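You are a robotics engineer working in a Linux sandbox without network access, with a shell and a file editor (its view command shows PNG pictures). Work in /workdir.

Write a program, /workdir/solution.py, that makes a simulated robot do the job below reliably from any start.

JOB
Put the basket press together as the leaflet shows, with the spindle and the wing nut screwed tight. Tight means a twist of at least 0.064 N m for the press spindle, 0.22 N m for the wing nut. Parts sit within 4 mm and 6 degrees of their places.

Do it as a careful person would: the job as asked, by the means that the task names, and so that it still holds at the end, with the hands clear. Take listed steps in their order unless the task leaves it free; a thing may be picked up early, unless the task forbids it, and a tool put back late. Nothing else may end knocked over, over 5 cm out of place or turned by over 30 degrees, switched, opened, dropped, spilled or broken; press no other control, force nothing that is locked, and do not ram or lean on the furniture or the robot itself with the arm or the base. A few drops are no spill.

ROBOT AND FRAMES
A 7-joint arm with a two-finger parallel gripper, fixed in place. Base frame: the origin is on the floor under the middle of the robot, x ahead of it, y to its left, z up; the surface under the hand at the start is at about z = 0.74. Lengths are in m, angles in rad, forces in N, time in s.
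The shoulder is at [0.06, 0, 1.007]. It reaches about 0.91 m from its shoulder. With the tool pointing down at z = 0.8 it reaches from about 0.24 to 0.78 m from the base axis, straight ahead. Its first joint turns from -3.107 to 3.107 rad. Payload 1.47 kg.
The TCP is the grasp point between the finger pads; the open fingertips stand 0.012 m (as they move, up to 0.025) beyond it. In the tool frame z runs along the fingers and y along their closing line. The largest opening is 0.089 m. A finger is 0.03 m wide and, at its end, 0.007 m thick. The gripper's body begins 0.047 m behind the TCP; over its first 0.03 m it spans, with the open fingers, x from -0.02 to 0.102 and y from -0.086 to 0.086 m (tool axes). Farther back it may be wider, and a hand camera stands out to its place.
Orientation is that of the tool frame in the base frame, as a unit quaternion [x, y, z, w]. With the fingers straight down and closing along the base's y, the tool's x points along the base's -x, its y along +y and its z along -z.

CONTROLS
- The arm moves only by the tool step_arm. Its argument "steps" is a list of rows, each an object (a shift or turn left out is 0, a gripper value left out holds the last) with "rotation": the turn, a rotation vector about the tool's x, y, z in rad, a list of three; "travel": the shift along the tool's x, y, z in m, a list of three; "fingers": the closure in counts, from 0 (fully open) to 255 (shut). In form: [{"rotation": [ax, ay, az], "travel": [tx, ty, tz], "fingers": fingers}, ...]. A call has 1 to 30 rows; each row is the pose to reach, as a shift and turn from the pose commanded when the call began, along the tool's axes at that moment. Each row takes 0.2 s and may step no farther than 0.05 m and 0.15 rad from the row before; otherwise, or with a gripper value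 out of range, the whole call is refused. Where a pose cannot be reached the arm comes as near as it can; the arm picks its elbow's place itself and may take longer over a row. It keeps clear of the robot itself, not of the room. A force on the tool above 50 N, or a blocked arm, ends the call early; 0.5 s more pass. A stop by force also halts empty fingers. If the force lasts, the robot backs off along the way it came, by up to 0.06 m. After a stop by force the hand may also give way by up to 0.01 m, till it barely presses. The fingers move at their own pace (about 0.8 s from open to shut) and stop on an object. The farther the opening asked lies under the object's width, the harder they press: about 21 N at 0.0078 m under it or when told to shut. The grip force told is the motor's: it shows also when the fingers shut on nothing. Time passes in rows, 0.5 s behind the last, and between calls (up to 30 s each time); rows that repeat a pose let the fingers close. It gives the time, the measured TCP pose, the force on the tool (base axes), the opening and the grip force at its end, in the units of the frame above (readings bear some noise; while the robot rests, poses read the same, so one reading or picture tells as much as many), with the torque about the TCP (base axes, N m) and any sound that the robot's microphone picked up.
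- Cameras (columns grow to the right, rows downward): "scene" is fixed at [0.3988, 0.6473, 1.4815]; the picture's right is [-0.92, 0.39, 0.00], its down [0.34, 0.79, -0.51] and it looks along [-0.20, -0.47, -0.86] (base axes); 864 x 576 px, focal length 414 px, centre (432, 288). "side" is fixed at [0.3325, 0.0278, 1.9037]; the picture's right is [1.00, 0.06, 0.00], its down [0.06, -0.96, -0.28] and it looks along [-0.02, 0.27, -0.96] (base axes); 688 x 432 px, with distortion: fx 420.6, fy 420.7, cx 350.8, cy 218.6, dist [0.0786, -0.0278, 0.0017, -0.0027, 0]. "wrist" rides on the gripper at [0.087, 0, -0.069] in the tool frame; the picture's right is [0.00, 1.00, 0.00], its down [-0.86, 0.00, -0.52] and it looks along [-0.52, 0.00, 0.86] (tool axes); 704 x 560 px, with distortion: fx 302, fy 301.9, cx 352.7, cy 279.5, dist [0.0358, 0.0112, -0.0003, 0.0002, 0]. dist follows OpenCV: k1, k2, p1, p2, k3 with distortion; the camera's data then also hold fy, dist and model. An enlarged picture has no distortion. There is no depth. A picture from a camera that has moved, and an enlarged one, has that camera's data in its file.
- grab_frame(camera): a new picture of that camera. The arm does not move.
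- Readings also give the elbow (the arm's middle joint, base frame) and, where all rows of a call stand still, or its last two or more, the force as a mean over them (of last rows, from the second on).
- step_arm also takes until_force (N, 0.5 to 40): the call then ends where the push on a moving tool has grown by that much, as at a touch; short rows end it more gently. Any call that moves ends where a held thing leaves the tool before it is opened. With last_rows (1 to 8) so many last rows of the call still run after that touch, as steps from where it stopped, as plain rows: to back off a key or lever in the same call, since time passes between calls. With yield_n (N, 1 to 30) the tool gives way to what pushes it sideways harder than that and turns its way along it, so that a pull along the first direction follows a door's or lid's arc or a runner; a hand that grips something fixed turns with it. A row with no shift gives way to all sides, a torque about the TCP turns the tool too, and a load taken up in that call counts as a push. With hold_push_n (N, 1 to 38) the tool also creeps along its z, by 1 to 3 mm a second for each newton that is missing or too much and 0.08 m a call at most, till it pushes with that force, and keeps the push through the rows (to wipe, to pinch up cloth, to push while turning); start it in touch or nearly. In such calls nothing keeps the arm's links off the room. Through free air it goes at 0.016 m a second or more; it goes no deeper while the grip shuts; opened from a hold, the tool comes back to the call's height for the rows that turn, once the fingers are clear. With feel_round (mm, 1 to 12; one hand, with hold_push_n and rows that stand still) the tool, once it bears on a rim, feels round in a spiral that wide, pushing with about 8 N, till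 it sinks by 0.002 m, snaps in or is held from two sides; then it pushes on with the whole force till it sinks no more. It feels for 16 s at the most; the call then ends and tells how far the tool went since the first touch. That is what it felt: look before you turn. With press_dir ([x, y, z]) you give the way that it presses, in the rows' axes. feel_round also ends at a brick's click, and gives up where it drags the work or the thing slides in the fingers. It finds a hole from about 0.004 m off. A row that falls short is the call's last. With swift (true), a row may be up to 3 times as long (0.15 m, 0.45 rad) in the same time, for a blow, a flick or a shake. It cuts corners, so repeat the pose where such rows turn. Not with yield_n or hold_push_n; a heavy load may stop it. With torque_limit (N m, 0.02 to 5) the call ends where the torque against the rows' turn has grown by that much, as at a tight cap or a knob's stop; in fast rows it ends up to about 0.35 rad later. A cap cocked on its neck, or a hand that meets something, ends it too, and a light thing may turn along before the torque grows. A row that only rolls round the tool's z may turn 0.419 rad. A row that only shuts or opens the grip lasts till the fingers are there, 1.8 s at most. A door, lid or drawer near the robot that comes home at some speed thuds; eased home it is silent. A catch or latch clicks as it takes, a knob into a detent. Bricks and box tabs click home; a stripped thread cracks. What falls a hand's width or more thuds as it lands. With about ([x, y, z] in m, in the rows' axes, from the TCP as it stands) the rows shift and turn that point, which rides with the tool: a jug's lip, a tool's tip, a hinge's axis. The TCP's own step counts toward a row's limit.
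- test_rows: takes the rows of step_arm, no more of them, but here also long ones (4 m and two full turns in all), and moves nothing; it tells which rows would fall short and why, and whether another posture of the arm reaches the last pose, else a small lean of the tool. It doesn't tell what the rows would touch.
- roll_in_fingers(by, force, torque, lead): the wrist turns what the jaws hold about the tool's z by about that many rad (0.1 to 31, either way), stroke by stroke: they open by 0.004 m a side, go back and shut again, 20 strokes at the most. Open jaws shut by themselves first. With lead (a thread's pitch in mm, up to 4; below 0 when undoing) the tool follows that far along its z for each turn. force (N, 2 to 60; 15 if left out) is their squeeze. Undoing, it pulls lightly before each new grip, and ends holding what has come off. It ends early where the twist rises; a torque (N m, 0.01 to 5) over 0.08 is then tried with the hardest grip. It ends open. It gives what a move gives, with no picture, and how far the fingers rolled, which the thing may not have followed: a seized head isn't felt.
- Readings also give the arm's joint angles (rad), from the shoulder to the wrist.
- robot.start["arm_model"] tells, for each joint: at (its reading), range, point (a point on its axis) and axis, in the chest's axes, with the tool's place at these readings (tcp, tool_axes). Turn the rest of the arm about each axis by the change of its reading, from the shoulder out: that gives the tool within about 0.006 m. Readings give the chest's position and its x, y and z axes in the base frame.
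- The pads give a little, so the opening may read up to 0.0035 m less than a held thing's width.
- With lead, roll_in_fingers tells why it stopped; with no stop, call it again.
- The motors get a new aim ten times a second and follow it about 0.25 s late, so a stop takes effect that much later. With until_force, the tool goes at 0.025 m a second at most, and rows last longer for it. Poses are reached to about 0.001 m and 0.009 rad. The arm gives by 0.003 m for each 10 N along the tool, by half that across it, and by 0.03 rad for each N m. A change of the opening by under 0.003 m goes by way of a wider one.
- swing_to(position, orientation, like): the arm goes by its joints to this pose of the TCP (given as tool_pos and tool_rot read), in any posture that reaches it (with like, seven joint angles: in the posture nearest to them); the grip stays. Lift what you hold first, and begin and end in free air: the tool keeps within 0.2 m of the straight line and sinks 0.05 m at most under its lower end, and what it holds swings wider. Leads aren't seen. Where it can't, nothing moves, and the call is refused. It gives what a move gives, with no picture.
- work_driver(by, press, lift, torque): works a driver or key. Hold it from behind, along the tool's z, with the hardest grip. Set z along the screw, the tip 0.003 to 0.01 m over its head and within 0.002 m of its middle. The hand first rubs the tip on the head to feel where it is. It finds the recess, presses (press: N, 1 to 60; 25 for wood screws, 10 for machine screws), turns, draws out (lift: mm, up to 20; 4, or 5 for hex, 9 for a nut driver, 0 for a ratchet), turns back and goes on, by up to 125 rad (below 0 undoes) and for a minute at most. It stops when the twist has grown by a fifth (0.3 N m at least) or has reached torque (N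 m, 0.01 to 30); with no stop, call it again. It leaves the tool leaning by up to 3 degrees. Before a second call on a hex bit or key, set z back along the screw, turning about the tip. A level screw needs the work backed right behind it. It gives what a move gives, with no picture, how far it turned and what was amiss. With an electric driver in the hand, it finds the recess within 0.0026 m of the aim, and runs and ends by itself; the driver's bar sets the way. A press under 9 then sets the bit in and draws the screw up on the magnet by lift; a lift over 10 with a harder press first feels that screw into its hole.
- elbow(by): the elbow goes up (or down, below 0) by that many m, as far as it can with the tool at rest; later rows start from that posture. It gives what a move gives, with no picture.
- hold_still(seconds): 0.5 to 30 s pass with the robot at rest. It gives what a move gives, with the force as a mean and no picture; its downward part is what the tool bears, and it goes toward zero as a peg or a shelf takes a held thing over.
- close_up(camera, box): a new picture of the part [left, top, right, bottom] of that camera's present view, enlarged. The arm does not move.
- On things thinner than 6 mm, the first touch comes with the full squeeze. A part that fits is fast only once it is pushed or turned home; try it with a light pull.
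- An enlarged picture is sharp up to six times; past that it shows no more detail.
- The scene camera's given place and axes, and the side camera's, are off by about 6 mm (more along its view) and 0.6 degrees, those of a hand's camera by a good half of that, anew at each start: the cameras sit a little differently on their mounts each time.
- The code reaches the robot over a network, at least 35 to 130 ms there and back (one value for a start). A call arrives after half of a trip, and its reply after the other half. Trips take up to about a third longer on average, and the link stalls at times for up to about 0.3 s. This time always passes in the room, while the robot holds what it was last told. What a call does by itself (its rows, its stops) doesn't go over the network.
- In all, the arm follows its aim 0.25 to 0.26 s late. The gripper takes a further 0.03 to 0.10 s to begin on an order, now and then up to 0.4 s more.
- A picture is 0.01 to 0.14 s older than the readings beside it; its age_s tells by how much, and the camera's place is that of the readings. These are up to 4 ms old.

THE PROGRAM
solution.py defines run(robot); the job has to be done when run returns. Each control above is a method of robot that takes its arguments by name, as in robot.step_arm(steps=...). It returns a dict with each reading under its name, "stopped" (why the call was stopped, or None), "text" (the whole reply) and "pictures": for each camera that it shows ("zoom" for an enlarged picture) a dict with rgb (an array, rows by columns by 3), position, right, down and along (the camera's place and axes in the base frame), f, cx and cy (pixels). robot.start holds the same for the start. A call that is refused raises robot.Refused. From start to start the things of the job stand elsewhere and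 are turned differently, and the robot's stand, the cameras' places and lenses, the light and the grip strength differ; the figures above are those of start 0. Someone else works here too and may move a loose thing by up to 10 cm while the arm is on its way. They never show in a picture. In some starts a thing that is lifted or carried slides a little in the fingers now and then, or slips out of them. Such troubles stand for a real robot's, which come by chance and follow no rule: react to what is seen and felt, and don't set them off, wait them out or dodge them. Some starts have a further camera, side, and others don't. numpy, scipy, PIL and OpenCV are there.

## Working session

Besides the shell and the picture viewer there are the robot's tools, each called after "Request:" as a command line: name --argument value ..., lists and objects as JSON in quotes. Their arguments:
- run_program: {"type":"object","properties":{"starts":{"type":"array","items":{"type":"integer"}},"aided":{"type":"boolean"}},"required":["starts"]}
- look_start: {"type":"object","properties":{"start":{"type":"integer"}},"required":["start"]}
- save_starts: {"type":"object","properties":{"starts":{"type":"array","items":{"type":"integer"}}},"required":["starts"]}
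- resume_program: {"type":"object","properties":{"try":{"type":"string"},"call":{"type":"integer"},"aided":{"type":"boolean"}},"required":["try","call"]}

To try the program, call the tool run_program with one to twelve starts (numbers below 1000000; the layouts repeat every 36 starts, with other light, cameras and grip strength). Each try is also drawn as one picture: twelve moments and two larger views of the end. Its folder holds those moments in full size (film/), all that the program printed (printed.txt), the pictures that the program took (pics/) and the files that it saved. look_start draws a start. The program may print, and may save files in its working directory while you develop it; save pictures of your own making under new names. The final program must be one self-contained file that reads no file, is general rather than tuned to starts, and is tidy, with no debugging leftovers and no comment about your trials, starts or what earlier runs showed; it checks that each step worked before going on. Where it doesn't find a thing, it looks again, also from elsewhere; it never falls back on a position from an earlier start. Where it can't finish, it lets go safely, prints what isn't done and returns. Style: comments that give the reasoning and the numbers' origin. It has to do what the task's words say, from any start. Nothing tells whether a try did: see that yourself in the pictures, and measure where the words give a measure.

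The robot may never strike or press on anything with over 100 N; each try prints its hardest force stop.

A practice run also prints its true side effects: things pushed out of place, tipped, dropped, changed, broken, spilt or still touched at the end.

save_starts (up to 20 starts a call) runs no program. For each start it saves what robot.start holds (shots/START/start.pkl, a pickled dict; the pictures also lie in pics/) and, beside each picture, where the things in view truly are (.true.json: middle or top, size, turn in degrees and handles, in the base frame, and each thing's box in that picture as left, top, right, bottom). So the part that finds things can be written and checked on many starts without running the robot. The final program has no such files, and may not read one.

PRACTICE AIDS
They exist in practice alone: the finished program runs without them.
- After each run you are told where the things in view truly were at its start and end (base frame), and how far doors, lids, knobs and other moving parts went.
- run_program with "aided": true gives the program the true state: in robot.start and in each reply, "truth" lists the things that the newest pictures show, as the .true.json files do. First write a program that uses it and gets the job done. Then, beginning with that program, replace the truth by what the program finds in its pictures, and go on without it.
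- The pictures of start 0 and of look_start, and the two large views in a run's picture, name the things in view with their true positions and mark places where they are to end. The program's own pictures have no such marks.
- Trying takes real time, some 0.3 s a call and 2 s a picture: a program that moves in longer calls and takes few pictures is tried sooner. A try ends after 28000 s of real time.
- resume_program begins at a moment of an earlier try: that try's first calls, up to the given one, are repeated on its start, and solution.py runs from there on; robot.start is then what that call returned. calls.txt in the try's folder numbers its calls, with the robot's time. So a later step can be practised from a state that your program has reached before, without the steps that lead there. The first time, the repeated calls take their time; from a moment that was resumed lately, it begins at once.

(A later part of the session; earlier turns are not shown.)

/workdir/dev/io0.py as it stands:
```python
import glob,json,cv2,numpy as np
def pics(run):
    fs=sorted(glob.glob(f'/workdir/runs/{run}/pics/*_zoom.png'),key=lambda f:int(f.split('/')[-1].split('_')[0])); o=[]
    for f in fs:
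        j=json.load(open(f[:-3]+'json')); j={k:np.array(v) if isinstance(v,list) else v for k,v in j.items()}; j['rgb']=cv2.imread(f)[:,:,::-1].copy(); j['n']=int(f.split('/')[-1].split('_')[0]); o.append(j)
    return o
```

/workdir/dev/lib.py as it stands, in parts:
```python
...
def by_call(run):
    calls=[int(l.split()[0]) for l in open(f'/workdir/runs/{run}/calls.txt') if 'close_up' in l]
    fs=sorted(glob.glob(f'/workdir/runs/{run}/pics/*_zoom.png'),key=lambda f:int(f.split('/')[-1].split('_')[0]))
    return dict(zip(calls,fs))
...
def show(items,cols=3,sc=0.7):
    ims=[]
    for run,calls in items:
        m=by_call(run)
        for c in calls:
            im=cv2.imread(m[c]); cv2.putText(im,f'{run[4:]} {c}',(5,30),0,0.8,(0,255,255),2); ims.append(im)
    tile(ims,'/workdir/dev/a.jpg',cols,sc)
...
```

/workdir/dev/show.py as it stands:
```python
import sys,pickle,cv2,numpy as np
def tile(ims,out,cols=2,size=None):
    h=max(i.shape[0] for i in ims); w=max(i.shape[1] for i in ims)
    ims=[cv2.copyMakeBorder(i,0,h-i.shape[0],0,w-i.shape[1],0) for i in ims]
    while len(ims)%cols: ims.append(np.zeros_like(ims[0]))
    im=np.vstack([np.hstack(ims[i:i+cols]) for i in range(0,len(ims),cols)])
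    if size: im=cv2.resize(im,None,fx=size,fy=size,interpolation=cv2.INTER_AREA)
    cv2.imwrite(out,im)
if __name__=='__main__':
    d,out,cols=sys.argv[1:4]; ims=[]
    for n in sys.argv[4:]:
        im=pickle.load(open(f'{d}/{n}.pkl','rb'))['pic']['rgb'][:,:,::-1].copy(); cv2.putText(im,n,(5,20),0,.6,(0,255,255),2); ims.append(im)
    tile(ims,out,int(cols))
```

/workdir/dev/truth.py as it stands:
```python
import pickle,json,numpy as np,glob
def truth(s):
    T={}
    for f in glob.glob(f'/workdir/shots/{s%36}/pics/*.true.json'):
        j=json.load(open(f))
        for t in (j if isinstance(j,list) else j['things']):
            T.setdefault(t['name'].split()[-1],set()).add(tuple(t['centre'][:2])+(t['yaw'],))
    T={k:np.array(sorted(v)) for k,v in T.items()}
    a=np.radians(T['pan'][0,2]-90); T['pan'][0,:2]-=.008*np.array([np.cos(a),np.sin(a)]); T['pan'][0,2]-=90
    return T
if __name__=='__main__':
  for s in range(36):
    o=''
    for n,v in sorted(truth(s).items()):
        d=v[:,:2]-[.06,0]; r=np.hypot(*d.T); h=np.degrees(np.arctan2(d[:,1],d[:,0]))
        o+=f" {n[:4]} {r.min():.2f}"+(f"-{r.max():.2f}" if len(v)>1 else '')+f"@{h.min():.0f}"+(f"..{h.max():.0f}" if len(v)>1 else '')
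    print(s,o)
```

Request:
run_program --starts '[204,205,206,207,208,209,210,211,212,213,214,215]'

```text
start 204: the program ran to its end; ended at 1256 s after 613 calls; force stops 0; side effects: none; picture: runs/040_start204/film.png
truly, at the start (base frame, m): press pan middle [0.571, 0.361, 0.773], turned -64.0 degrees; oak stave middle [0.145, 0.519, 0.801], turned -41.0 degrees; oak stave middle [0.18, 0.489, 0.801], turned -41.0 degrees; oak stave middle [0.215, 0.459, 0.801], turned -41.0 degrees; oak stave middle [0.25, 0.429, 0.801], turned -41.0 degrees; oak stave middle [0.285, 0.399, 0.801], turned -41.0 degrees; oak stave middle [0.319, 0.369, 0.801], turned -41.0 degrees; oak stave middle [0.187, 0.567, 0.801], turned -41.0 degrees; oak stave middle [0.221, 0.537, 0.801], turned -41.0 degrees; oak stave middle [0.256, 0.507, 0.801], turned -41.0 degrees; oak stave middle [0.291, 0.477, 0.801], turned -41.0 degrees; oak stave middle [0.326, 0.447, 0.801], turned -41.0 degrees; oak stave middle [0.361, 0.418, 0.801], turned -41.0 degrees; press hoop middle [0.362, 0.62, 0.747], turned 117.0 degrees; drain disc middle [0.853, 0.164, 0.752], turned 39.0 degrees; press follower middle [0.732, 0.23, 0.777], turned -39.0 degrees
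truly, at the end (base frame, m): press pan middle [0.571, 0.361, 0.773], turned -64.0 degrees; oak stave middle [0.528, 0.399, 0.84], turned -124.0 degrees; oak stave middle [0.631, 0.329, 0.84], turned -124.0 degrees; oak stave middle [0.583, 0.425, 0.84], turned 176.0 degrees; oak stave middle [0.64, 0.36, 0.84], turned -94.0 degrees; oak stave middle [0.613, 0.415, 0.84], turned 146.0 degrees; oak stave middle [0.634, 0.391, 0.84], turned -64.0 degrees; oak stave middle [0.523, 0.338, 0.84], turned -64.0 degrees; oak stave middle [0.544, 0.313, 0.84], turned 146.0 degrees; oak stave middle [0.517, 0.369, 0.84], turned -94.0 degrees; oak stave middle [0.574, 0.301, 0.84], turned 176.0 degrees; oak stave middle [0.606, 0.307, 0.84], turned -154.0 degrees; oak stave middle [0.552, 0.419, 0.84], turned 26.0 degrees; press hoop middle [0.579, 0.361, 0.887], turned 115.0 degrees; drain disc middle [0.578, 0.365, 0.797], turned 58.0 degrees; press follower middle [0.579, 0.365, 0.846], turned -113.0 degrees
DROP follower
the follower: dropped on purpose
the follower: the fingers missed the follower
the follower: the follower has moved
DROP block
the lower block: dropped on purpose
DROP block
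the upper block: dropped on purpose
the upper block: the fingers missed the block
the upper block: the fingers missed the block
DROP wing nut
the wing nut: dropped on purpose
LOST the wing nut the wing nut stands where the hand can't take it

start 205: the program ran to its end; ended at 756 s after 399 calls; force stops 0; side effects: none; picture: runs/040_start205/film.png
truly, at the start (base frame, m): press pan middle [0.376, 0.388, 0.773], turned -45.0 degrees; oak stave middle [0.003, 0.547, 0.801], turned -39.0 degrees; oak stave middle [0.039, 0.518, 0.801], turned -39.0 degrees; oak stave middle [0.074, 0.489, 0.801], turned -39.0 degrees; oak stave middle [0.11, 0.461, 0.801], turned -39.0 degrees; oak stave middle [0.146, 0.432, 0.801], turned -39.0 degrees; oak stave middle [0.182, 0.403, 0.801], turned -39.0 degrees; oak stave middle [0.043, 0.597, 0.801], turned -39.0 degrees; oak stave middle [0.079, 0.568, 0.801], turned -39.0 degrees; oak stave middle [0.115, 0.539, 0.801], turned -39.0 degrees; oak stave middle [0.15, 0.51, 0.801], turned -39.0 degrees; oak stave middle [0.186, 0.481, 0.801], turned -39.0 degrees; oak stave middle [0.222, 0.452, 0.801], turned -39.0 degrees; press hoop middle [0.259, 0.615, 0.747], turned 43.0 degrees; drain disc middle [0.668, 0.18, 0.752], turned -45.0 degrees; press follower middle [0.601, 0.321, 0.777], turned 83.0 degrees
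truly, at the end (base frame, m): press pan middle [0.376, 0.388, 0.773], turned -45.0 degrees; oak stave middle [0.322, 0.378, 0.84], turned -75.0 degrees; oak stave middle [0.322, 0.41, 0.84], turned -105.0 degrees; oak stave middle [0.442, 0.378, 0.84], turned -105.0 degrees; oak stave middle [0.442, 0.41, 0.84], turned -75.0 degrees; oak stave middle [0.397, 0.454, 0.84], turned 165.0 degrees; oak stave middle [0.425, 0.438, 0.84], turned -45.0 degrees; oak stave middle [0.338, 0.35, 0.84], turned -45.0 degrees; oak stave middle [0.366, 0.334, 0.84], turned 166.0 degrees; oak stave middle [0.398, 0.334, 0.84], turned -165.0 degrees; oak stave middle [0.426, 0.35, 0.84], turned -135.0 degrees; oak stave middle [0.338, 0.437, 0.84], turned -135.0 degrees; oak stave middle [0.366, 0.454, 0.84], turned -165.0 degrees; press hoop middle [0.382, 0.394, 0.886], turned 135.0 degrees; drain disc middle [0.382, 0.395, 0.797], turned -15.0 degrees; press follower middle [0.381, 0.394, 0.846], turned 148.0 degrees
DROP block
the lower block: dropped on purpose
DROP block
the lower block: dropped on purpose
LOST the upper block the block stands where the hand can't take it

start 206: the program ran to its end; ended at 329 s after 169 calls; force stops 0; side effects: none; picture: runs/040_start206/film.png
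truly, at the start (base frame, m): press pan middle [0.511, 0.101, 0.773], turned -41.0 degrees; oak stave middle [0.172, 0.378, 0.801], turned -28.0 degrees; oak stave middle [0.212, 0.357, 0.801], turned -28.0 degrees; oak stave middle [0.253, 0.335, 0.801], turned -28.0 degrees; oak stave middle [0.293, 0.313, 0.801], turned -28.0 degrees; oak stave middle [0.334, 0.292, 0.801], turned -28.0 degrees; oak stave middle [0.374, 0.27, 0.801], turned -28.0 degrees; oak stave middle [0.202, 0.435, 0.801], turned -28.0 degrees; oak stave middle [0.242, 0.413, 0.801], turned -28.0 degrees; oak stave middle [0.283, 0.391, 0.801], turned -28.0 degrees; oak stave middle [0.323, 0.37, 0.801], turned -28.0 degrees; oak stave middle [0.364, 0.348, 0.801], turned -28.0 degrees; oak stave middle [0.405, 0.326, 0.801], turned -28.0 degrees; press hoop middle [0.549, 0.494, 0.747], turned -127.0 degrees; drain disc middle [0.821, -0.072, 0.752], turned 31.0 degrees; press follower middle [0.646, 0.297, 0.777], turned -131.0 degrees
truly, at the end (base frame, m): press pan middle [0.511, 0.101, 0.773], turned -41.0 degrees; oak stave middle [0.563, 0.066, 0.84], turned -131.0 degrees; oak stave middle [0.577, 0.095, 0.84], turned -101.0 degrees; oak stave middle [0.575, 0.127, 0.84], turned -71.0 degrees; oak stave middle [0.557, 0.154, 0.84], turned -41.0 degrees; oak stave middle [0.528, 0.168, 0.84], turned -11.0 degrees; oak stave middle [0.521, 0.107, 0.815], turned 23.0 degrees; oak stave middle [0.202, 0.435, 0.801], turned -28.0 degrees; oak stave middle [0.242, 0.413, 0.801], turned -28.0 degrees; oak stave middle [0.283, 0.391, 0.801], turned -28.0 degrees; oak stave middle [0.323, 0.37, 0.801], turned -28.0 degrees; oak stave middle [0.364, 0.348, 0.801], turned -28.0 degrees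; oak stave middle [0.405, 0.326, 0.801], turned -28.0 degrees; press hoop middle [0.549, 0.494, 0.747], turned -127.0 degrees; drain disc middle [0.517, 0.108, 0.797], turned 50.0 degrees; press follower middle [0.646, 0.297, 0.777], turned -131.0 degrees
DROP stave
stave 6: dropped on purpose
LOST stave 6 the stave stands where the hand can't take it

start 207: the program ran to its end; ended at 617 s after 371 calls; force stops 0; side effects: none; picture: runs/040_start207/film.png
truly, at the start (base frame, m): press pan middle [0.627, 0.172, 0.773], turned -96.0 degrees; oak stave middle [0.433, 0.568, 0.801], turned -96.0 degrees; oak stave middle [0.428, 0.523, 0.801], turned -96.0 degrees; oak stave middle [0.423, 0.477, 0.801], turned -96.0 degrees; oak stave middle [0.418, 0.431, 0.801], turned -96.0 degrees; oak stave middle [0.413, 0.386, 0.801], turned -96.0 degrees; oak stave middle [0.408, 0.34, 0.801], turned -96.0 degrees; oak stave middle [0.497, 0.561, 0.801], turned -96.0 degrees; oak stave middle [0.492, 0.516, 0.801], turned -96.0 degrees; oak stave middle [0.487, 0.47, 0.801], turned -96.0 degrees; oak stave middle [0.482, 0.424, 0.801], turned -96.0 degrees; oak stave middle [0.477, 0.378, 0.801], turned -96.0 degrees; oak stave middle [0.471, 0.333, 0.801], turned -96.0 degrees; press hoop middle [0.704, 0.581, 0.747], turned -102.0 degrees; drain disc middle [0.672, -0.188, 0.752], turned -85.0 degrees; press follower middle [0.683, -0.028, 0.777], turned 12.0 degrees
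truly, at the end (base frame, m): press pan middle [0.627, 0.172, 0.773], turned -96.0 degrees; oak stave middle [0.431, 0.568, 0.801], turned -96.0 degrees; oak stave middle [0.542, 0.363, 0.746], turned -146.0 degrees; oak stave middle [0.66, 0.115, 0.84], turned -156.0 degrees; oak stave middle [0.671, 0.221, 0.84], turned 144.0 degrees; oak stave middle [0.692, 0.196, 0.84], turned 115.0 degrees; oak stave middle [0.636, 0.19, 0.814], turned -105.0 degrees; oak stave middle [0.495, 0.562, 0.801], turned -96.0 degrees; oak stave middle [0.628, 0.109, 0.84], turned 174.0 degrees; oak stave middle [0.61, 0.227, 0.84], turned -156.0 degrees; oak stave middle [0.641, 0.233, 0.84], turned 174.0 degrees; oak stave middle [0.685, 0.135, 0.84], turned -126.0 degrees; oak stave middle [0.696, 0.164, 0.84], turned -96.0 degrees; press hoop middle [0.704, 0.581, 0.747], turned -102.0 degrees; drain disc middle [0.633, 0.171, 0.797], turned -31.0 degrees; press follower middle [0.683, -0.028, 0.777], turned 12.0 degrees
DROP stave
stave 1: dropped on purpose
DROP stave
stave 1: dropped on purpose
stave 2: stopped in row 6: the force on the tool changed by as much as was asked
stave 2: stopped in row 6: the force on the tool changed by as much as was asked
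stave 2: stopped in row 6: the force on the tool changed by as much as was asked
stave 2: stopped in row 6: the force on the tool changed by as much as was asked
stave 2: stopped in row 6: the force on the tool changed by as much as was asked
stave 2: stopped in row 6: the force on the tool changed by as much as was asked
stave 2: stopped in row 6: the force on the tool changed by as much as was asked
stave 2: stopped in row 6: the force on the tool changed by as much as was asked
stave 2: stopped in row 6: the force on the tool changed by as much as was asked
stave 2: the stave doesn't go down
DROP stave
stave 3: dropped on purpose
DROP stave
stave 8: dropped on purpose
ALL RECOVERED

start 208: the program ran to its end; ended at 955 s after 513 calls; force stops 0; side effects: none; picture: runs/040_start208/film.png
truly, at the start (base frame, m): press pan middle [0.482, -0.3, 0.773], turned -90.0 degrees; oak stave middle [0.308, 0.08, 0.801], turned -86.0 degrees; oak stave middle [0.311, 0.034, 0.801], turned -86.0 degrees; oak stave middle [0.314, -0.012, 0.801], turned -86.0 degrees; oak stave middle [0.318, -0.058, 0.801], turned -86.0 degrees; oak stave middle [0.321, -0.104, 0.801], turned -86.0 degrees; oak stave middle [0.324, -0.15, 0.801], turned -86.0 degrees; oak stave middle [0.372, 0.084, 0.801], turned -86.0 degrees; oak stave middle [0.375, 0.038, 0.801], turned -86.0 degrees; oak stave middle [0.378, -0.008, 0.801], turned -86.0 degrees; oak stave middle [0.381, -0.054, 0.801], turned -86.0 degrees; oak stave middle [0.385, -0.099, 0.801], turned -86.0 degrees; oak stave middle [0.388, -0.145, 0.801], turned -86.0 degrees; press hoop middle [0.595, -0.062, 0.747], turned -164.0 degrees; drain disc middle [0.539, -0.706, 0.752], turned 90.0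 degrees; press follower middle [0.56, -0.551, 0.777], turned 48.0 degrees
truly, at the end (base frame, m): press pan middle [0.482, -0.3, 0.773], turned -90.0 degrees; oak stave middle [0.552, -0.3, 0.84], turned 90.0 degrees; oak stave middle [0.544, -0.331, 0.84], turned 60.0 degrees; oak stave middle [0.521, -0.354, 0.84], turned 30.0 degrees; oak stave middle [0.49, -0.362, 0.84], turned 0.0 degrees; oak stave middle [0.544, -0.27, 0.84], turned -60.0 degrees; oak stave middle [0.459, -0.354, 0.84], turned -30.0 degrees; oak stave middle [0.49, -0.239, 0.84], turned 180.0 degrees; oak stave middle [0.521, -0.247, 0.84], turned 150.0 degrees; oak stave middle [0.437, -0.331, 0.84], turned -60.0 degrees; oak stave middle [0.428, -0.3, 0.84], turned -90.0 degrees; oak stave middle [0.459, -0.246, 0.84], turned 30.0 degrees; oak stave middle [0.436, -0.269, 0.84], turned 60.0 degrees; press hoop middle [0.489, -0.3, 0.887], turned 90.0 degrees; drain disc middle [0.489, -0.301, 0.797], turned 120.0 degrees; press follower middle [0.49, -0.3, 0.846], turned 77.0 degrees
DROP hoop
the hoop: dropped on purpose
DROP block
the lower block: dropped on purpose
DROP block
the upper block: dropped on purpose
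DROP washer
the washer: dropped on purpose
ALL RECOVERED

start 209: the program ran to its end; ended at 475 s after 207 calls; force stops 0; side effects: none; picture: runs/040_start209/film.png
truly, at the start (base frame, m): press pan middle [0.441, 0.112, 0.773], turned 94.0 degrees; oak stave middle [0.477, 0.56, 0.801], turned -106.0 degrees; oak stave middle [0.464, 0.516, 0.801], turned -106.0 degrees; oak stave middle [0.451, 0.472, 0.801], turned -106.0 degrees; oak stave middle [0.439, 0.428, 0.801], turned -106.0 degrees; oak stave middle [0.426, 0.384, 0.801], turned -106.0 degrees; oak stave middle [0.413, 0.339, 0.801], turned -106.0 degrees; oak stave middle [0.538, 0.543, 0.801], turned -106.0 degrees; oak stave middle [0.526, 0.498, 0.801], turned -106.0 degrees; oak stave middle [0.513, 0.454, 0.801], turned -106.0 degrees; oak stave middle [0.5, 0.41, 0.801], turned -106.0 degrees; oak stave middle [0.487, 0.366, 0.801], turned -106.0 degrees; oak stave middle [0.475, 0.322, 0.801], turned -106.0 degrees; press hoop middle [0.704, 0.334, 0.747], turned 75.0 degrees; drain disc middle [0.59, -0.201, 0.752], turned -115.0 degrees; press follower middle [0.66, 0.128, 0.777], turned -47.0 degrees
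truly, at the end (base frame, m): press pan middle [0.441, 0.112, 0.773], turned 94.0 degrees; oak stave middle [0.477, 0.56, 0.801], turned -106.0 degrees; oak stave middle [0.464, 0.516, 0.801], turned -106.0 degrees; oak stave middle [0.451, 0.472, 0.801], turned -106.0 degrees; oak stave middle [0.439, 0.428, 0.801], turned -106.0 degrees; oak stave middle [0.426, 0.384, 0.801], turned -106.0 degrees; oak stave middle [0.413, 0.339, 0.801], turned -106.0 degrees; oak stave middle [0.538, 0.543, 0.801], turned -106.0 degrees; oak stave middle [0.526, 0.498, 0.801], turned -106.0 degrees; oak stave middle [0.513, 0.454, 0.801], turned -106.0 degrees; oak stave middle [0.5, 0.41, 0.801], turned -106.0 degrees; oak stave middle [0.487, 0.366, 0.801], turned -106.0 degrees; oak stave middle [0.475, 0.322, 0.801], turned -106.0 degrees; press hoop middle [0.704, 0.334, 0.747], turned 75.0 degrees; drain disc middle [0.57, -0.026, 0.764], turned -97.0 degrees; press follower middle [0.66, 0.128, 0.777], turned -47.0 degrees
DROP drain disc
the drain disc: dropped on purpose
the drain disc: stopped in row 4: the force on the tool changed by as much as was asked
the drain disc: stopped in row 4: the force on the tool changed by as much as was asked
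the drain disc: stopped in row 4: the force on the tool changed by as much as was asked
the drain disc: stopped in row 4: the force on the tool changed by as much as was asked
the drain disc: the drain disc has moved
the drain disc: stopped in row 4: the force on the tool changed by as much as was asked
the drain disc: the drain disc has moved
the drain disc: stopped in row 4: the force on the tool changed by as much as was asked
the drain disc: stopped in row 4: the force on the tool changed by as much as was asked
the drain disc: stopped in row 4: the force on the tool changed by as much as was asked
the drain disc: stopped in row 4: the force on the tool changed by as much as was asked
the drain disc: stopped in row 4: the force on the tool changed by as much as was asked
the drain disc: stopped in row 4: the force on the tool changed by as much as was asked
LOST the drain disc too many mishaps with the drain disc

start 210: the program ran to its end; ended at 1005 s after 549 calls; force stops 0; side effects: none; picture: runs/040_start210/film.png
truly, at the start (base frame, m): press pan middle [0.555, 0.217, 0.773], turned -43.0 degrees; oak stave middle [0.131, 0.36, 0.801], turned -38.0 degrees; oak stave middle [0.168, 0.331, 0.801], turned -38.0 degrees; oak stave middle [0.204, 0.303, 0.801], turned -38.0 degrees; oak stave middle [0.24, 0.274, 0.801], turned -38.0 degrees; oak stave middle [0.276, 0.246, 0.801], turned -38.0 degrees; oak stave middle [0.312, 0.217, 0.801], turned -38.0 degrees; oak stave middle [0.171, 0.41, 0.801], turned -38.0 degrees; oak stave middle [0.207, 0.382, 0.801], turned -38.0 degrees; oak stave middle [0.243, 0.353, 0.801], turned -38.0 degrees; oak stave middle [0.28, 0.325, 0.801], turned -38.0 degrees; oak stave middle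 [0.316, 0.296, 0.801], turned -38.0 degrees; oak stave middle [0.352, 0.268, 0.801], turned -38.0 degrees; press hoop middle [0.506, 0.46, 0.747], turned -143.0 degrees; drain disc middle [0.91, -0.01, 0.752], turned -27.0 degrees; press follower middle [0.765, 0.164, 0.777], turned 133.0 degrees
truly, at the end (base frame, m): press pan middle [0.555, 0.217, 0.773], turned -43.0 degrees; oak stave middle [0.543, 0.28, 0.84], turned -163.0 degrees; oak stave middle [0.607, 0.178, 0.84], turned -133.0 degrees; oak stave middle [0.574, 0.282, 0.84], turned 167.0 degrees; oak stave middle [0.62, 0.24, 0.84], turned -73.0 degrees; oak stave middle [0.603, 0.267, 0.84], turned -43.0 degrees; oak stave middle [0.62, 0.209, 0.84], turned 77.0 degrees; oak stave middle [0.502, 0.205, 0.84], turned -74.0 degrees; oak stave middle [0.517, 0.178, 0.84], turned 137.0 degrees; oak stave middle [0.501, 0.237, 0.84], turned -103.0 degrees; oak stave middle [0.516, 0.264, 0.84], turned -133.0 degrees; oak stave middle [0.578, 0.161, 0.84], turned 16.0 degrees; oak stave middle [0.546, 0.162, 0.84], turned -13.0 degrees; press hoop middle [0.563, 0.219, 0.887], turned 136.0 degrees; drain disc middle [0.559, 0.225, 0.797], turned 2.0 degrees; press follower middle [0.569, 0.213, 0.849], turned -165.0 degrees
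DROP hoop
the hoop: dropped on purpose
the hoop: the fingers missed the hoop
the hoop: the fingers missed the hoop
the hoop: the fingers missed the hoop
the hoop: the fingers missed the hoop
the hoop: the fingers missed the hoop
the hoop: the fingers missed the hoop
the hoop: the fingers missed the hoop
the hoop: the fingers missed the hoop
the hoop: stopped in row 4: the force on the tool changed by as much as was asked
DROP spindle
the spindle: dropped on purpose
the spindle: the arm fell short
the spindle: row 4 steps farther than a row can; nothing moved
the spindle: row 4 steps farther than a row can; nothing moved
the spindle: row 4 steps farther than a row can; nothing moved
the spindle: row 4 steps farther than a row can; nothing moved
the spindle: row 4 steps farther than a row can; nothing moved
the spindle: row 4 steps farther than a row can; nothing moved
the spindle: row 4 steps farther than a row can; nothing moved
the spindle: row 4 steps farther than a row can; nothing moved
the spindle: row 4 steps farther than a row can; nothing moved
the spindle: row 4 steps farther than a row can; nothing moved
the spindle: row 4 steps farther than a row can; nothing moved
the spindle: row 4 steps farther than a row can; nothing moved
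LOST the spindle too many mishaps with the spindle

start 211: the program ran to its end; ended at 1037 s after 516 calls; force stops 0; side effects: none; picture: runs/040_start211/film.png
truly, at the start (base frame, m): press pan middle [0.63, 0.344, 0.773], turned 145.0 degrees; oak stave middle [0.186, 0.437, 0.801], turned -54.0 degrees; oak stave middle [0.212, 0.399, 0.801], turned -54.0 degrees; oak stave middle [0.239, 0.362, 0.801], turned -54.0 degrees; oak stave middle [0.266, 0.325, 0.801], turned -54.0 degrees; oak stave middle [0.293, 0.287, 0.801], turned -54.0 degrees; oak stave middle [0.32, 0.25, 0.801], turned -54.0 degrees; oak stave middle [0.238, 0.474, 0.801], turned -54.0 degrees; oak stave middle [0.264, 0.437, 0.801], turned -54.0 degrees; oak stave middle [0.291, 0.399, 0.801], turned -54.0 degrees; oak stave middle [0.318, 0.362, 0.801], turned -54.0 degrees; oak stave middle [0.345, 0.325, 0.801], turned -54.0 degrees; oak stave middle [0.372, 0.288, 0.801], turned -54.0 degrees; press hoop middle [0.478, 0.533, 0.747], turned -107.0 degrees; drain disc middle [0.93, 0.025, 0.752], turned 29.0 degrees; press follower middle [0.809, 0.195, 0.777], turned 33.0 degrees
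truly, at the end (base frame, m): press pan middle [0.608, 0.33, 0.773], turned 143.0 degrees; oak stave middle [0.596, 0.262, 0.84], turned 173.0 degrees; oak stave middle [0.579, 0.381, 0.84], turned -156.0 degrees; oak stave middle [0.61, 0.385, 0.84], turned 173.0 degrees; oak stave middle [0.667, 0.314, 0.841], turned -97.0 degrees; oak stave middle [0.64, 0.373, 0.84], turned 144.0 degrees; oak stave middle [0.658, 0.349, 0.84], turned -67.0 degrees; oak stave middle [0.546, 0.299, 0.84], turned -67.0 degrees; oak stave middle [0.566, 0.274, 0.84], turned 143.0 degrees; oak stave middle [0.539, 0.329, 0.841], turned -97.0 degrees; oak stave middle [0.556, 0.361, 0.841], turned -127.0 degrees; oak stave middle [0.628, 0.267, 0.84], turned -157.0 degrees; oak stave middle [0.653, 0.287, 0.84], turned -127.0 degrees; press hoop middle [0.609, 0.363, 0.837], turned 162.0 degrees; drain disc middle [0.603, 0.324, 0.797], turned 53.0 degrees; press follower middle [0.809, 0.195, 0.777], turned 33.0 degrees
DROP hoop
the hoop: dropped on purpose
the hoop: the fingers missed the hoop
the hoop: the fingers missed the hoop
the hoop: the fingers missed the hoop
the hoop: the fingers missed the hoop
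the hoop: the fingers missed the hoop
the hoop: the fingers missed the hoop
the hoop: the fingers missed the hoop
the hoop: the fingers missed the hoop
the hoop: the fingers missed the hoop
the hoop: the fingers missed the hoop
the hoop: the fingers missed the hoop
the hoop: the fingers missed the hoop
LOST the hoop too many mishaps with the hoop

start 212: the program ran to its end; ended at 724 s after 409 calls; force stops 0; side effects: none; picture: runs/040_start212/film.png
truly, at the start (base frame, m): press pan middle [0.6, 0.409, 0.773], turned 133.0 degrees; oak stave middle [0.219, 0.397, 0.801], turned -51.0 degrees; oak stave middle [0.248, 0.361, 0.801], turned -51.0 degrees; oak stave middle [0.277, 0.325, 0.801], turned -51.0 degrees; oak stave middle [0.305, 0.289, 0.801], turned -51.0 degrees; oak stave middle [0.334, 0.253, 0.801], turned -51.0 degrees; oak stave middle [0.363, 0.217, 0.801], turned -51.0 degrees; oak stave middle [0.269, 0.437, 0.801], turned -51.0 degrees; oak stave middle [0.298, 0.401, 0.801], turned -51.0 degrees; oak stave middle [0.327, 0.365, 0.801], turned -51.0 degrees; oak stave middle [0.355, 0.329, 0.801], turned -51.0 degrees; oak stave middle [0.384, 0.293, 0.801], turned -51.0 degrees; oak stave middle [0.413, 0.257, 0.801], turned -51.0 degrees; press hoop middle [0.238, 0.641, 0.747], turned -57.0 degrees; drain disc middle [0.883, 0.128, 0.752], turned -47.0 degrees; press follower middle [0.742, 0.243, 0.777], turned -109.0 degrees
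truly, at the end (base frame, m): press pan middle [0.572, 0.39, 0.773], turned 133.0 degrees; oak stave middle [0.609, 0.338, 0.84], turned -137.0 degrees; oak stave middle [0.552, 0.443, 0.84], turned -166.0 degrees; oak stave middle [0.626, 0.366, 0.84], turned -107.0 degrees; oak stave middle [0.584, 0.442, 0.84], turned 163.0 degrees; oak stave middle [0.629, 0.398, 0.84], turned -77.0 degrees; oak stave middle [0.61, 0.424, 0.84], turned -47.0 degrees; oak stave middle [0.522, 0.343, 0.84], turned 133.0 degrees; oak stave middle [0.507, 0.37, 0.84], turned -77.0 degrees; oak stave middle [0.55, 0.327, 0.84], turned 163.0 degrees; oak stave middle [0.509, 0.401, 0.84], turned -107.0 degrees; oak stave middle [0.581, 0.322, 0.84], turned 13.0 degrees; oak stave middle [0.526, 0.428, 0.84], turned 43.0 degrees; press hoop middle [0.56, 0.389, 0.873], turned 124.0 degrees; drain disc middle [0.565, 0.385, 0.797], turned -33.0 degrees; press follower middle [0.394, 0.492, 0.777], turned 20.0 degrees
DROP follower
the follower: dropped on purpose
the follower: stopped in row 2: the force on the tool changed by as much as was asked
the follower: stopped in row 2: the force on the tool changed by as much as was asked
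LOST the follower the pan is nowhere to be seen

start 213: the program ran to its end; ended at 398 s after 171 calls; force stops 0; side effects: none; picture: runs/040_start213/film.png
truly, at the start (base frame, m): press pan middle [0.501, 0.329, 0.773], turned -47.0 degrees; oak stave middle [0.165, 0.541, 0.801], turned -45.0 degrees; oak stave middle [0.198, 0.508, 0.801], turned -45.0 degrees; oak stave middle [0.231, 0.476, 0.801], turned -45.0 degrees; oak stave middle [0.264, 0.444, 0.801], turned -45.0 degrees; oak stave middle [0.296, 0.411, 0.801], turned -45.0 degrees; oak stave middle [0.329, 0.379, 0.801], turned -45.0 degrees; oak stave middle [0.21, 0.586, 0.801], turned -45.0 degrees; oak stave middle [0.243, 0.554, 0.801], turned -45.0 degrees; oak stave middle [0.276, 0.522, 0.801], turned -45.0 degrees; oak stave middle [0.309, 0.489, 0.801], turned -45.0 degrees; oak stave middle [0.341, 0.457, 0.801], turned -45.0 degrees; oak stave middle [0.374, 0.425, 0.801], turned -45.0 degrees; press hoop middle [0.444, 0.616, 0.747], turned -92.0 degrees; drain disc middle [0.864, 0.036, 0.752], turned -111.0 degrees; press follower middle [0.76, 0.251, 0.777], turned 76.0 degrees
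truly, at the end (base frame, m): press pan middle [0.501, 0.329, 0.773], turned -47.0 degrees; oak stave middle [0.165, 0.541, 0.801], turned -45.0 degrees; oak stave middle [0.198, 0.508, 0.801], turned -45.0 degrees; oak stave middle [0.231, 0.476, 0.801], turned -45.0 degrees; oak stave middle [0.264, 0.444, 0.801], turned -45.0 degrees; oak stave middle [0.296, 0.411, 0.801], turned -45.0 degrees; oak stave middle [0.329, 0.379, 0.801], turned -45.0 degrees; oak stave middle [0.21, 0.586, 0.801], turned -45.0 degrees; oak stave middle [0.243, 0.554, 0.801], turned -45.0 degrees; oak stave middle [0.276, 0.522, 0.801], turned -45.0 degrees; oak stave middle [0.309, 0.489, 0.801], turned -45.0 degrees; oak stave middle [0.341, 0.457, 0.801], turned -45.0 degrees; oak stave middle [0.374, 0.425, 0.801], turned -45.0 degrees; press hoop middle [0.444, 0.616, 0.747], turned -92.0 degrees; drain disc middle [0.74, 0.125, 0.752], turned -98.0 degrees; press follower middle [0.76, 0.251, 0.777], turned 76.0 degrees
DROP drain disc
the drain disc: dropped on purpose
the drain disc: stopped in row 4: the force on the tool changed by as much as was asked
the drain disc: stopped in row 4: the force on the tool changed by as much as was asked
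the drain disc: stopped in row 4: the force on the tool changed by as much as was asked
the drain disc: stopped in row 4: the force on the tool changed by as much as was asked
the drain disc: stopped in row 4: the force on the tool changed by as much as was asked
the drain disc: stopped in row 4: the force on the tool changed by as much as was asked
the drain disc: stopped in row 4: the force on the tool changed by as much as was asked
the drain disc: stopped in row 4: the force on the tool changed by as much as was asked
the drain disc: stopped in row 4: the force on the tool changed by as much as was asked
the drain disc: stopped in row 4: the force on the tool changed by as much as was asked
LOST the drain disc the drain disc stands where the hand can't take it

start 214: the program ran to its end; ended at 523 s after 283 calls; force stops 0; side effects: none; picture: runs/040_start214/film.png
truly, at the start (base frame, m): press pan middle [0.62, 0.267, 0.773], turned -38.0 degrees; oak stave middle [0.2, 0.439, 0.801], turned -47.0 degrees; oak stave middle [0.231, 0.405, 0.801], turned -47.0 degrees; oak stave middle [0.262, 0.372, 0.801], turned -47.0 degrees; oak stave middle [0.294, 0.338, 0.801], turned -47.0 degrees; oak stave middle [0.325, 0.304, 0.801], turned -47.0 degrees; oak stave middle [0.356, 0.271, 0.801], turned -47.0 degrees; oak stave middle [0.247, 0.483, 0.801], turned -47.0 degrees; oak stave middle [0.278, 0.449, 0.801], turned -47.0 degrees; oak stave middle [0.309, 0.415, 0.801], turned -47.0 degrees; oak stave middle [0.341, 0.382, 0.801], turned -47.0 degrees; oak stave middle [0.372, 0.348, 0.801], turned -47.0 degrees; oak stave middle [0.403, 0.314, 0.801], turned -47.0 degrees; press hoop middle [0.444, 0.551, 0.747], turned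 -8.0 degrees; drain disc middle [0.912, 0.006, 0.752], turned -129.0 degrees; press follower middle [0.809, 0.15, 0.777], turned -100.0 degrees
truly, at the end (base frame, m): press pan middle [0.62, 0.267, 0.773], turned -38.0 degrees; oak stave middle [0.633, 0.335, 0.84], turned 172.0 degrees; oak stave middle [0.563, 0.466, 0.751], turned -126.0 degrees; oak stave middle [0.686, 0.265, 0.84], turned -98.0 degrees; oak stave middle [0.662, 0.323, 0.84], turned 142.0 degrees; oak stave middle [0.59, 0.424, 0.746], turned -21.0 degrees; oak stave middle [0.682, 0.297, 0.84], turned -68.0 degrees; oak stave middle [0.247, 0.483, 0.801], turned -47.0 degrees; oak stave middle [0.648, 0.216, 0.84], turned -158.0 degrees; oak stave middle [0.12, 0.543, 0.746], turned -14.0 degrees; oak stave middle [0.601, 0.33, 0.84], turned -158.0 degrees; oak stave middle [0.673, 0.235, 0.84], turned 52.0 degrees; oak stave middle [0.5, 0.302, 0.795], turned -11.0 degrees; press hoop middle [0.444, 0.551, 0.747], turned -8.0 degrees; drain disc middle [0.574, 0.22, 0.819], turned -111.0 degrees; press follower middle [0.809, 0.15, 0.777], turned -100.0 degrees
DROP drain disc
the drain disc: dropped on purpose
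DROP stave
stave 2: dropped on purpose
DROP stave
stave 4: dropped on purpose
DROP stave
stave 5: dropped on purpose
DROP stave
stave 7: dropped on purpose
ALL RECOVERED

start 215: the program ran to its end; ended at 713 s after 369 calls; force stops 0; side effects: none; picture: runs/040_start215/film.png
truly, at the start (base frame, m): press pan middle [0.519, -0.231, 0.773], turned -93.0 degrees; oak stave middle [0.311, 0.166, 0.801], turned -91.0 degrees; oak stave middle [0.31, 0.12, 0.801], turned -91.0 degrees; oak stave middle [0.309, 0.074, 0.801], turned -91.0 degrees; oak stave middle [0.308, 0.028, 0.801], turned -91.0 degrees; oak stave middle [0.307, -0.018, 0.801], turned -91.0 degrees; oak stave middle [0.306, -0.064, 0.801], turned -91.0 degrees; oak stave middle [0.375, 0.165, 0.801], turned -91.0 degrees; oak stave middle [0.374, 0.119, 0.801], turned -91.0 degrees; oak stave middle [0.373, 0.073, 0.801], turned -91.0 degrees; oak stave middle [0.372, 0.027, 0.801], turned -91.0 degrees; oak stave middle [0.371, -0.019, 0.801], turned -91.0 degrees; oak stave middle [0.37, -0.065, 0.801], turned -91.0 degrees; press hoop middle [0.623, 0.009, 0.747], turned 65.0 degrees; drain disc middle [0.557, -0.609, 0.752], turned 133.0 degrees; press follower middle [0.525, -0.453, 0.777], turned -6.0 degrees
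truly, at the end (base frame, m): press pan middle [0.519, -0.231, 0.773], turned -93.0 degrees; oak stave middle [0.555, 0.304, 0.746], turned -58.0 degrees; oak stave middle [0.555, -0.287, 0.84], turned -153.0 degrees; oak stave middle [0.641, -0.105, 0.746], turned -94.0 degrees; oak stave middle [0.579, -0.265, 0.84], turned -123.0 degrees; oak stave middle [0.411, -0.012, 0.746], turned 132.0 degrees; oak stave middle [0.589, -0.235, 0.84], turned -93.0 degrees; oak stave middle [0.554, -0.118, 0.751], turned 166.0 degrees; oak stave middle [0.53, -0.17, 0.84], turned 177.0 degrees; oak stave middle [0.493, -0.283, 0.84], turned 147.0 degrees; oak stave middle [0.524, -0.293, 0.84], turned 177.0 degrees; oak stave middle [0.583, -0.203, 0.84], turned -63.0 degrees; oak stave middle [0.561, -0.179, 0.84], turned -33.0 degrees; press hoop middle [0.623, 0.009, 0.747], turned 65.0 degrees; drain disc middle [0.528, -0.232, 0.797], turned 161.0 degrees; press follower middle [0.525, -0.453, 0.777], turned -6.0 degrees
DROP stave
stave 1: dropped on purpose
DROP stave
stave 3: dropped on purpose
DROP stave
stave 4: dropped on purpose
DROP stave
stave 9: dropped on purpose
stave 9: the stave doesn't go down
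stave 9: the stave doesn't go down
LOST stave 9 the stave stands where the hand can't take it
```

```bash
cd /workdir/runs; for s in 209 213; do echo "=== $s"; grep -n -A28 DROP 040_start$s/log.txt | cut -c1-220 | head -48; done; cat ../dev/lib.py
```

```text
=== 209
8:[30 58] DROP drain disc 7 [ 0.546 -0.035  0.841] from pan 0.19
9-[30 58] MISHAP the drain disc dropped on purpose 16.10 [0.49  0.057 0.892] [-0.2, 0.6, -0.3]
10-[30 58] == mishap q [-0.5 -0.   0.6  2.3  0.   0.9 -0.1]
11-[36 63] found drain disc [ 0.555 -0.035  0.74 ] 0.00 0.02 lean 0.00
12-[36 63] == step the drain disc q [-0.5 -0.6  0.4  2.2  0.4  1.  -0.3]
13-[36 63] take drain disc [ 0.555 -0.035  0.74 ] pick [ 0.496 -0.07   0.77   0.593  0.     0.    -0.   ] place [0.389 0.293 0.815 0.036 0.    0.    0.   ] pan
14-[39 68] track drain disc 0.65 [-3.165  0.193] 0.00
15-[40 71] MISHAP the drain disc stopped in row 4: the force on the tool changed by as much as was asked 46.00 [ 0.554 -0.035  0.787] [0.6, -0.1, 1.9]
16-[40 71] == mishap q [-0.5  0.4  0.4  2.1 -0.2  0.7 -0.4]
17-[43 73] == step the drain disc q [-0.5  0.3  0.4  2.1 -0.2  0.7 -0.5]
18-[43 73] take drain disc [ 0.552 -0.034  0.74 ] pick [ 0.493 -0.07   0.77   0.855  0.     0.     0.   ] place [ 0.389  0.293  0.815  0.036  0.     0.    -0.   ] pan
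19-[46 75] track drain disc 0.66 [ 1.383 -0.58 ] 0.00
20-[47 78] MISHAP the drain disc stopped in row 4: the force on the tool changed by as much as was asked 46.00 [ 0.556 -0.035  0.786] [0.0, -0.8, 1.2]
21-[47 78] == mishap q [-0.5  0.4  0.4  2.1 -0.3  0.7 -0.7]
22-[50 80] == step the drain disc q [-0.5  0.3  0.4  2.1 -0.2  0.7 -0.7]
23-[57 92] found drain disc [ 0.557 -0.031  0.74 ] 0.00 0.02 lean 0.00
24-[57 92] take drain disc [ 0.557 -0.031  0.74 ] pick [ 0.498 -0.063  0.77   0.325  0.     0.    -0.   ] place [ 0.389  0.293  0.815  0.036  0.     0.    -0.   ] pan
25-[60 108] track drain disc 0.66 [-2.853 -1.755] 0.00
26-[61 112] MISHAP the drain disc stopped in row 4: the force on the tool changed by as much as was asked 46.20 [ 0.556 -0.032  0.786] [-0.4, -0.4, 2.0]
27-[61 112] == mishap q [-0.5  0.4  0.4  2.1 -0.3  0.7 -0.1]
28-[64 113] == step the drain disc q [-0.5  0.3  0.4  2.1 -0.2  0.7 -0.2]
29-[71 126] found drain disc [ 0.559 -0.031  0.74 ] 0.00 0.02 lean 0.00
30-[71 126] take drain disc [ 0.559 -0.031  0.74 ] pick [ 0.5   -0.062  0.77   1.109  0.     0.    -0.   ] place [ 0.389  0.293  0.815  0.036  0.     0.    -0.   ] pan
31-[74 145] track drain disc 0.64 [-2.514 -2.112] 0.00
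32-[75 148] MISHAP the drain disc stopped in row 4: the force on the tool changed by as much as was asked 45.80 [ 0.557 -0.034  0.787] [0.3, 0.9, 1.2]
33-[75 148] == mishap q [-0.4  0.4  0.3  2.1 -0.2  0.7 -1. ]
34-[78 150] == step the drain disc q [-0.4  0.3  0.3  2.1 -0.2  0.7 -1. ]
35-[85 162] found drain disc [ 0.557 -0.033  0.74 ] 0.00 0.02 lean 0.00
36-[85 162] take drain disc [ 0.557 -0.033  0.74 ] pick [ 0.498 -0.066  0.77  -2.291  0.     0.     0.   ] place [ 0.389  0.293  0.815  0.036  0.     0.    -0.   ] pan
=== 213
8:[28 57] DROP drain disc 7 [0.719 0.143 0.811] from pan 0.29
9-[28 57] MISHAP the drain disc dropped on purpose 16.50 [0.634 0.209 0.896] [0.0, 0.6, 0.4]
10-[28 57] == mishap q [ 0.4  0.3 -0.1  2.1 -0.1  0.3  0.2]
11-[34 63] found drain disc [0.733 0.123 0.74 ] 0.00 0.02 lean 0.00
12-[34 63] == step the drain disc q [ 0.4  0.1 -0.1  1.6  0.   0.9 -0. ]
13-[34 63] take drain disc [0.733 0.123 0.74 ] pick [0.684 0.181 0.77  0.081 0.    0.    0.   ] place [0.557 0.643 0.815 0.11  0.    0.    0.   ] pan
14-[37 67] track drain disc 0.62 [-3.8  2.7] 0.00
15-[38 71] MISHAP the drain disc stopped in row 4: the force on the tool changed by as much as was asked 46.10 [0.73  0.126 0.785] [-0.1, 0.4, 1.4]
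16-[38 71] == mishap q [ 0.2  1.  -0.1  1.1  0.1  1.1 -0.1]
17-[41 72] == step the drain disc q [ 0.2  0.9 -0.1  1.1  0.1  1.1 -0.1]
18-[41 72] take drain disc [0.729 0.125 0.74 ] pick [ 0.681  0.185  0.77  -0.185  0.     0.    -0.   ] place [ 0.557  0.643  0.815  0.11   0.     0.    -0.   ] pan
19-[44 74] track drain disc 0.62 [0.814 0.929] 0.00
20-[45 78] MISHAP the drain disc stopped in row 4: the force on the tool changed by as much as was asked 46.10 [0.73  0.128 0.782] [-0.2, -0.1, 1.1]
21-[45 78] == mishap q [ 0.3  1.  -0.1  1.1  0.1  1.1  0.1]
22-[48 79] == step the drain disc q [ 0.3  0.9 -0.1  1.1  0.1  1.1  0.1]
23-[55 93] anyhow 0.45 0.66 True [0.735 0.126 0.759] 31.87
24-[55 93] anyhow 0.50 0.66 True [0.741 0.126 0.772] 142.89
25-[55 93] found drain disc [0.733 0.127 0.74 ] 0.00 0.02 lean 0.00
26-[55 93] take drain disc [0.733 0.127 0.74 ] pick [ 0.684  0.186  0.77  -0.448  0.     0.    -0.   ] place [0.557 0.643 0.815 0.11  0.    0.    0.   ] pan
27-[58 108] track drain disc 0.64 [-1.341 -0.057] 0.00
28-[59 112] MISHAP the drain disc stopped in row 4: the force on the tool changed by as much as was asked 45.90 [0.731 0.129 0.783] [0.7, -0.2, 0.6]
29-[59 112] == mishap q [ 0.3  1.  -0.2  1.1  0.1  1.1  0.4]
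30-[62 113] == step the drain disc q [ 0.3  0.9 -0.2  1.1  0.1  1.1  0.4]
31-[69 128] anyhow 0.45 0.71 False [0.735 0.121 0.776] 147.28
32-[69 128] anyhow 0.40 0.67 True [0.745 0.131 0.779] 140.70
33-[69 128] anyhow 0.44 0.67 True [0.745 0.125 0.781] 136.85
34-[69 128] found drain disc [0.732 0.127 0.74 ] 0.00 0.02 lean 0.00
35-[69 128] take drain disc [0.732 0.127 0.74 ] pick [ 0.684  0.186  0.77  -0.71   0.     0.    -0.   ] place [0.557 0.643 0.815 0.11  0.    0.    0.   ] pan
36-[72 143] track drain disc 0.62 [-0.077 -0.275] 0.00
import glob
for _f in sorted(glob.glob('/workdir/dev/src/*.py')): exec(compile(open(_f).read(),_f,'exec'))
from io0 import pics
from truth import truth
from show import tile
import pickle,time
np.set_printoptions(precision=4,suppress=True,linewidth=200)
def overlay(pic,view,items,scale=1.5,others=None,hand=False):
    im=cv2.resize(pic['rgb'][:,:,::-1],None,fx=scale,fy=scale,interpolation=cv2.INTER_CUBIC)
    if hand:
        c,_=cv2.findContours(cv2.resize(view.mask(view.hand,0).astype('u1'),im.shape[1::-1]),cv2.RETR_LIST,cv2.CHAIN_APPROX_NONE); cv2.drawContours(im,c,-1,(255,255,0),1)
    for sh,T in items:
        e=seen_edges(sh,T,view,Solids() if others is None else others)
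        if len(e):
            for u in (view.pixels(apply(T,e[:,:3]))+.5)*scale-.5: cv2.circle(im,tuple((u*16).round().astype(int)),18,(0,255,0),-1,16,4)
    return im
def pk(d,n): return pickle.load(open(f'/workdir/runs/{d}/{n}.pkl','rb'))
RESUME='';RESUME_CALL=0
exec(open('/workdir/dev/devtail.py').read())
class Fake:
    def __init__(s,T=None):
        T=hand_pose((.4,0,1.15),0) if T is None else T
        s.start=dict(tool_pos=T[:3,3],tool_rot=Rotation.from_matrix(T[:3,:3]).as_quat(),gripper_width=.089,t=0)
Counted.last={'t':0}
def state(run,call):
    job=Job(Fake()); goal=load(job,open(f'/workdir/runs/{run}/state_{call}.z','rb').read()); return job,goal
def by_call(run):
    calls=[int(l.split()[0]) for l in open(f'/workdir/runs/{run}/calls.txt') if 'close_up' in l]
    fs=sorted(glob.glob(f'/workdir/runs/{run}/pics/*_zoom.png'),key=lambda f:int(f.split('/')[-1].split('_')[0]))
    return dict(zip(calls,fs))
def pic(f):
    import json
    j=json.load(open(f[:-3]+'json')); j={k:np.array(v) if isinstance(v,list) else v for k,v in j.items()}; j['rgb']=cv2.imread(f)[:,:,::-1].copy(); return j
def show(items,cols=3,sc=0.7):
    ims=[]
    for run,calls in items:
        m=by_call(run)
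        for c in calls:
            im=cv2.imread(m[c]); cv2.putText(im,f'{run[4:]} {c}',(5,30),0,0.8,(0,255,255),2); ims.append(im)
    tile(ims,'/workdir/dev/a.jpg',cols,sc)
def log(*a): pass
```

```bash
cd /workdir/dev; cat > t48.py <<'EOF'
from lib import *
for r in ('040_start209','040_start213'): print(list(by_call(r))[:40])
show([('040_start209',[39,53,55,57]),('040_start213',[37,51,53,55])],4,0.6)
EOF
python3 t48.py
```

```text
[4, 6, 8, 10, 12, 14, 16, 18, 21, 32, 36, 39, 42, 46, 49, 53, 55, 57, 60, 63, 67, 69, 71, 74, 77, 81, 83, 85, 88, 91, 93, 97, 99, 101, 104, 107, 111, 113, 115, 118]
[4, 6, 8, 10, 12, 14, 16, 18, 21, 30, 34, 37, 40, 44, 47, 51, 53, 55, 58, 61, 65, 67, 69, 72, 75, 79, 81, 83, 86, 89, 93, 95, 97, 100, 103, 107, 109, 111, 115, 118]
```

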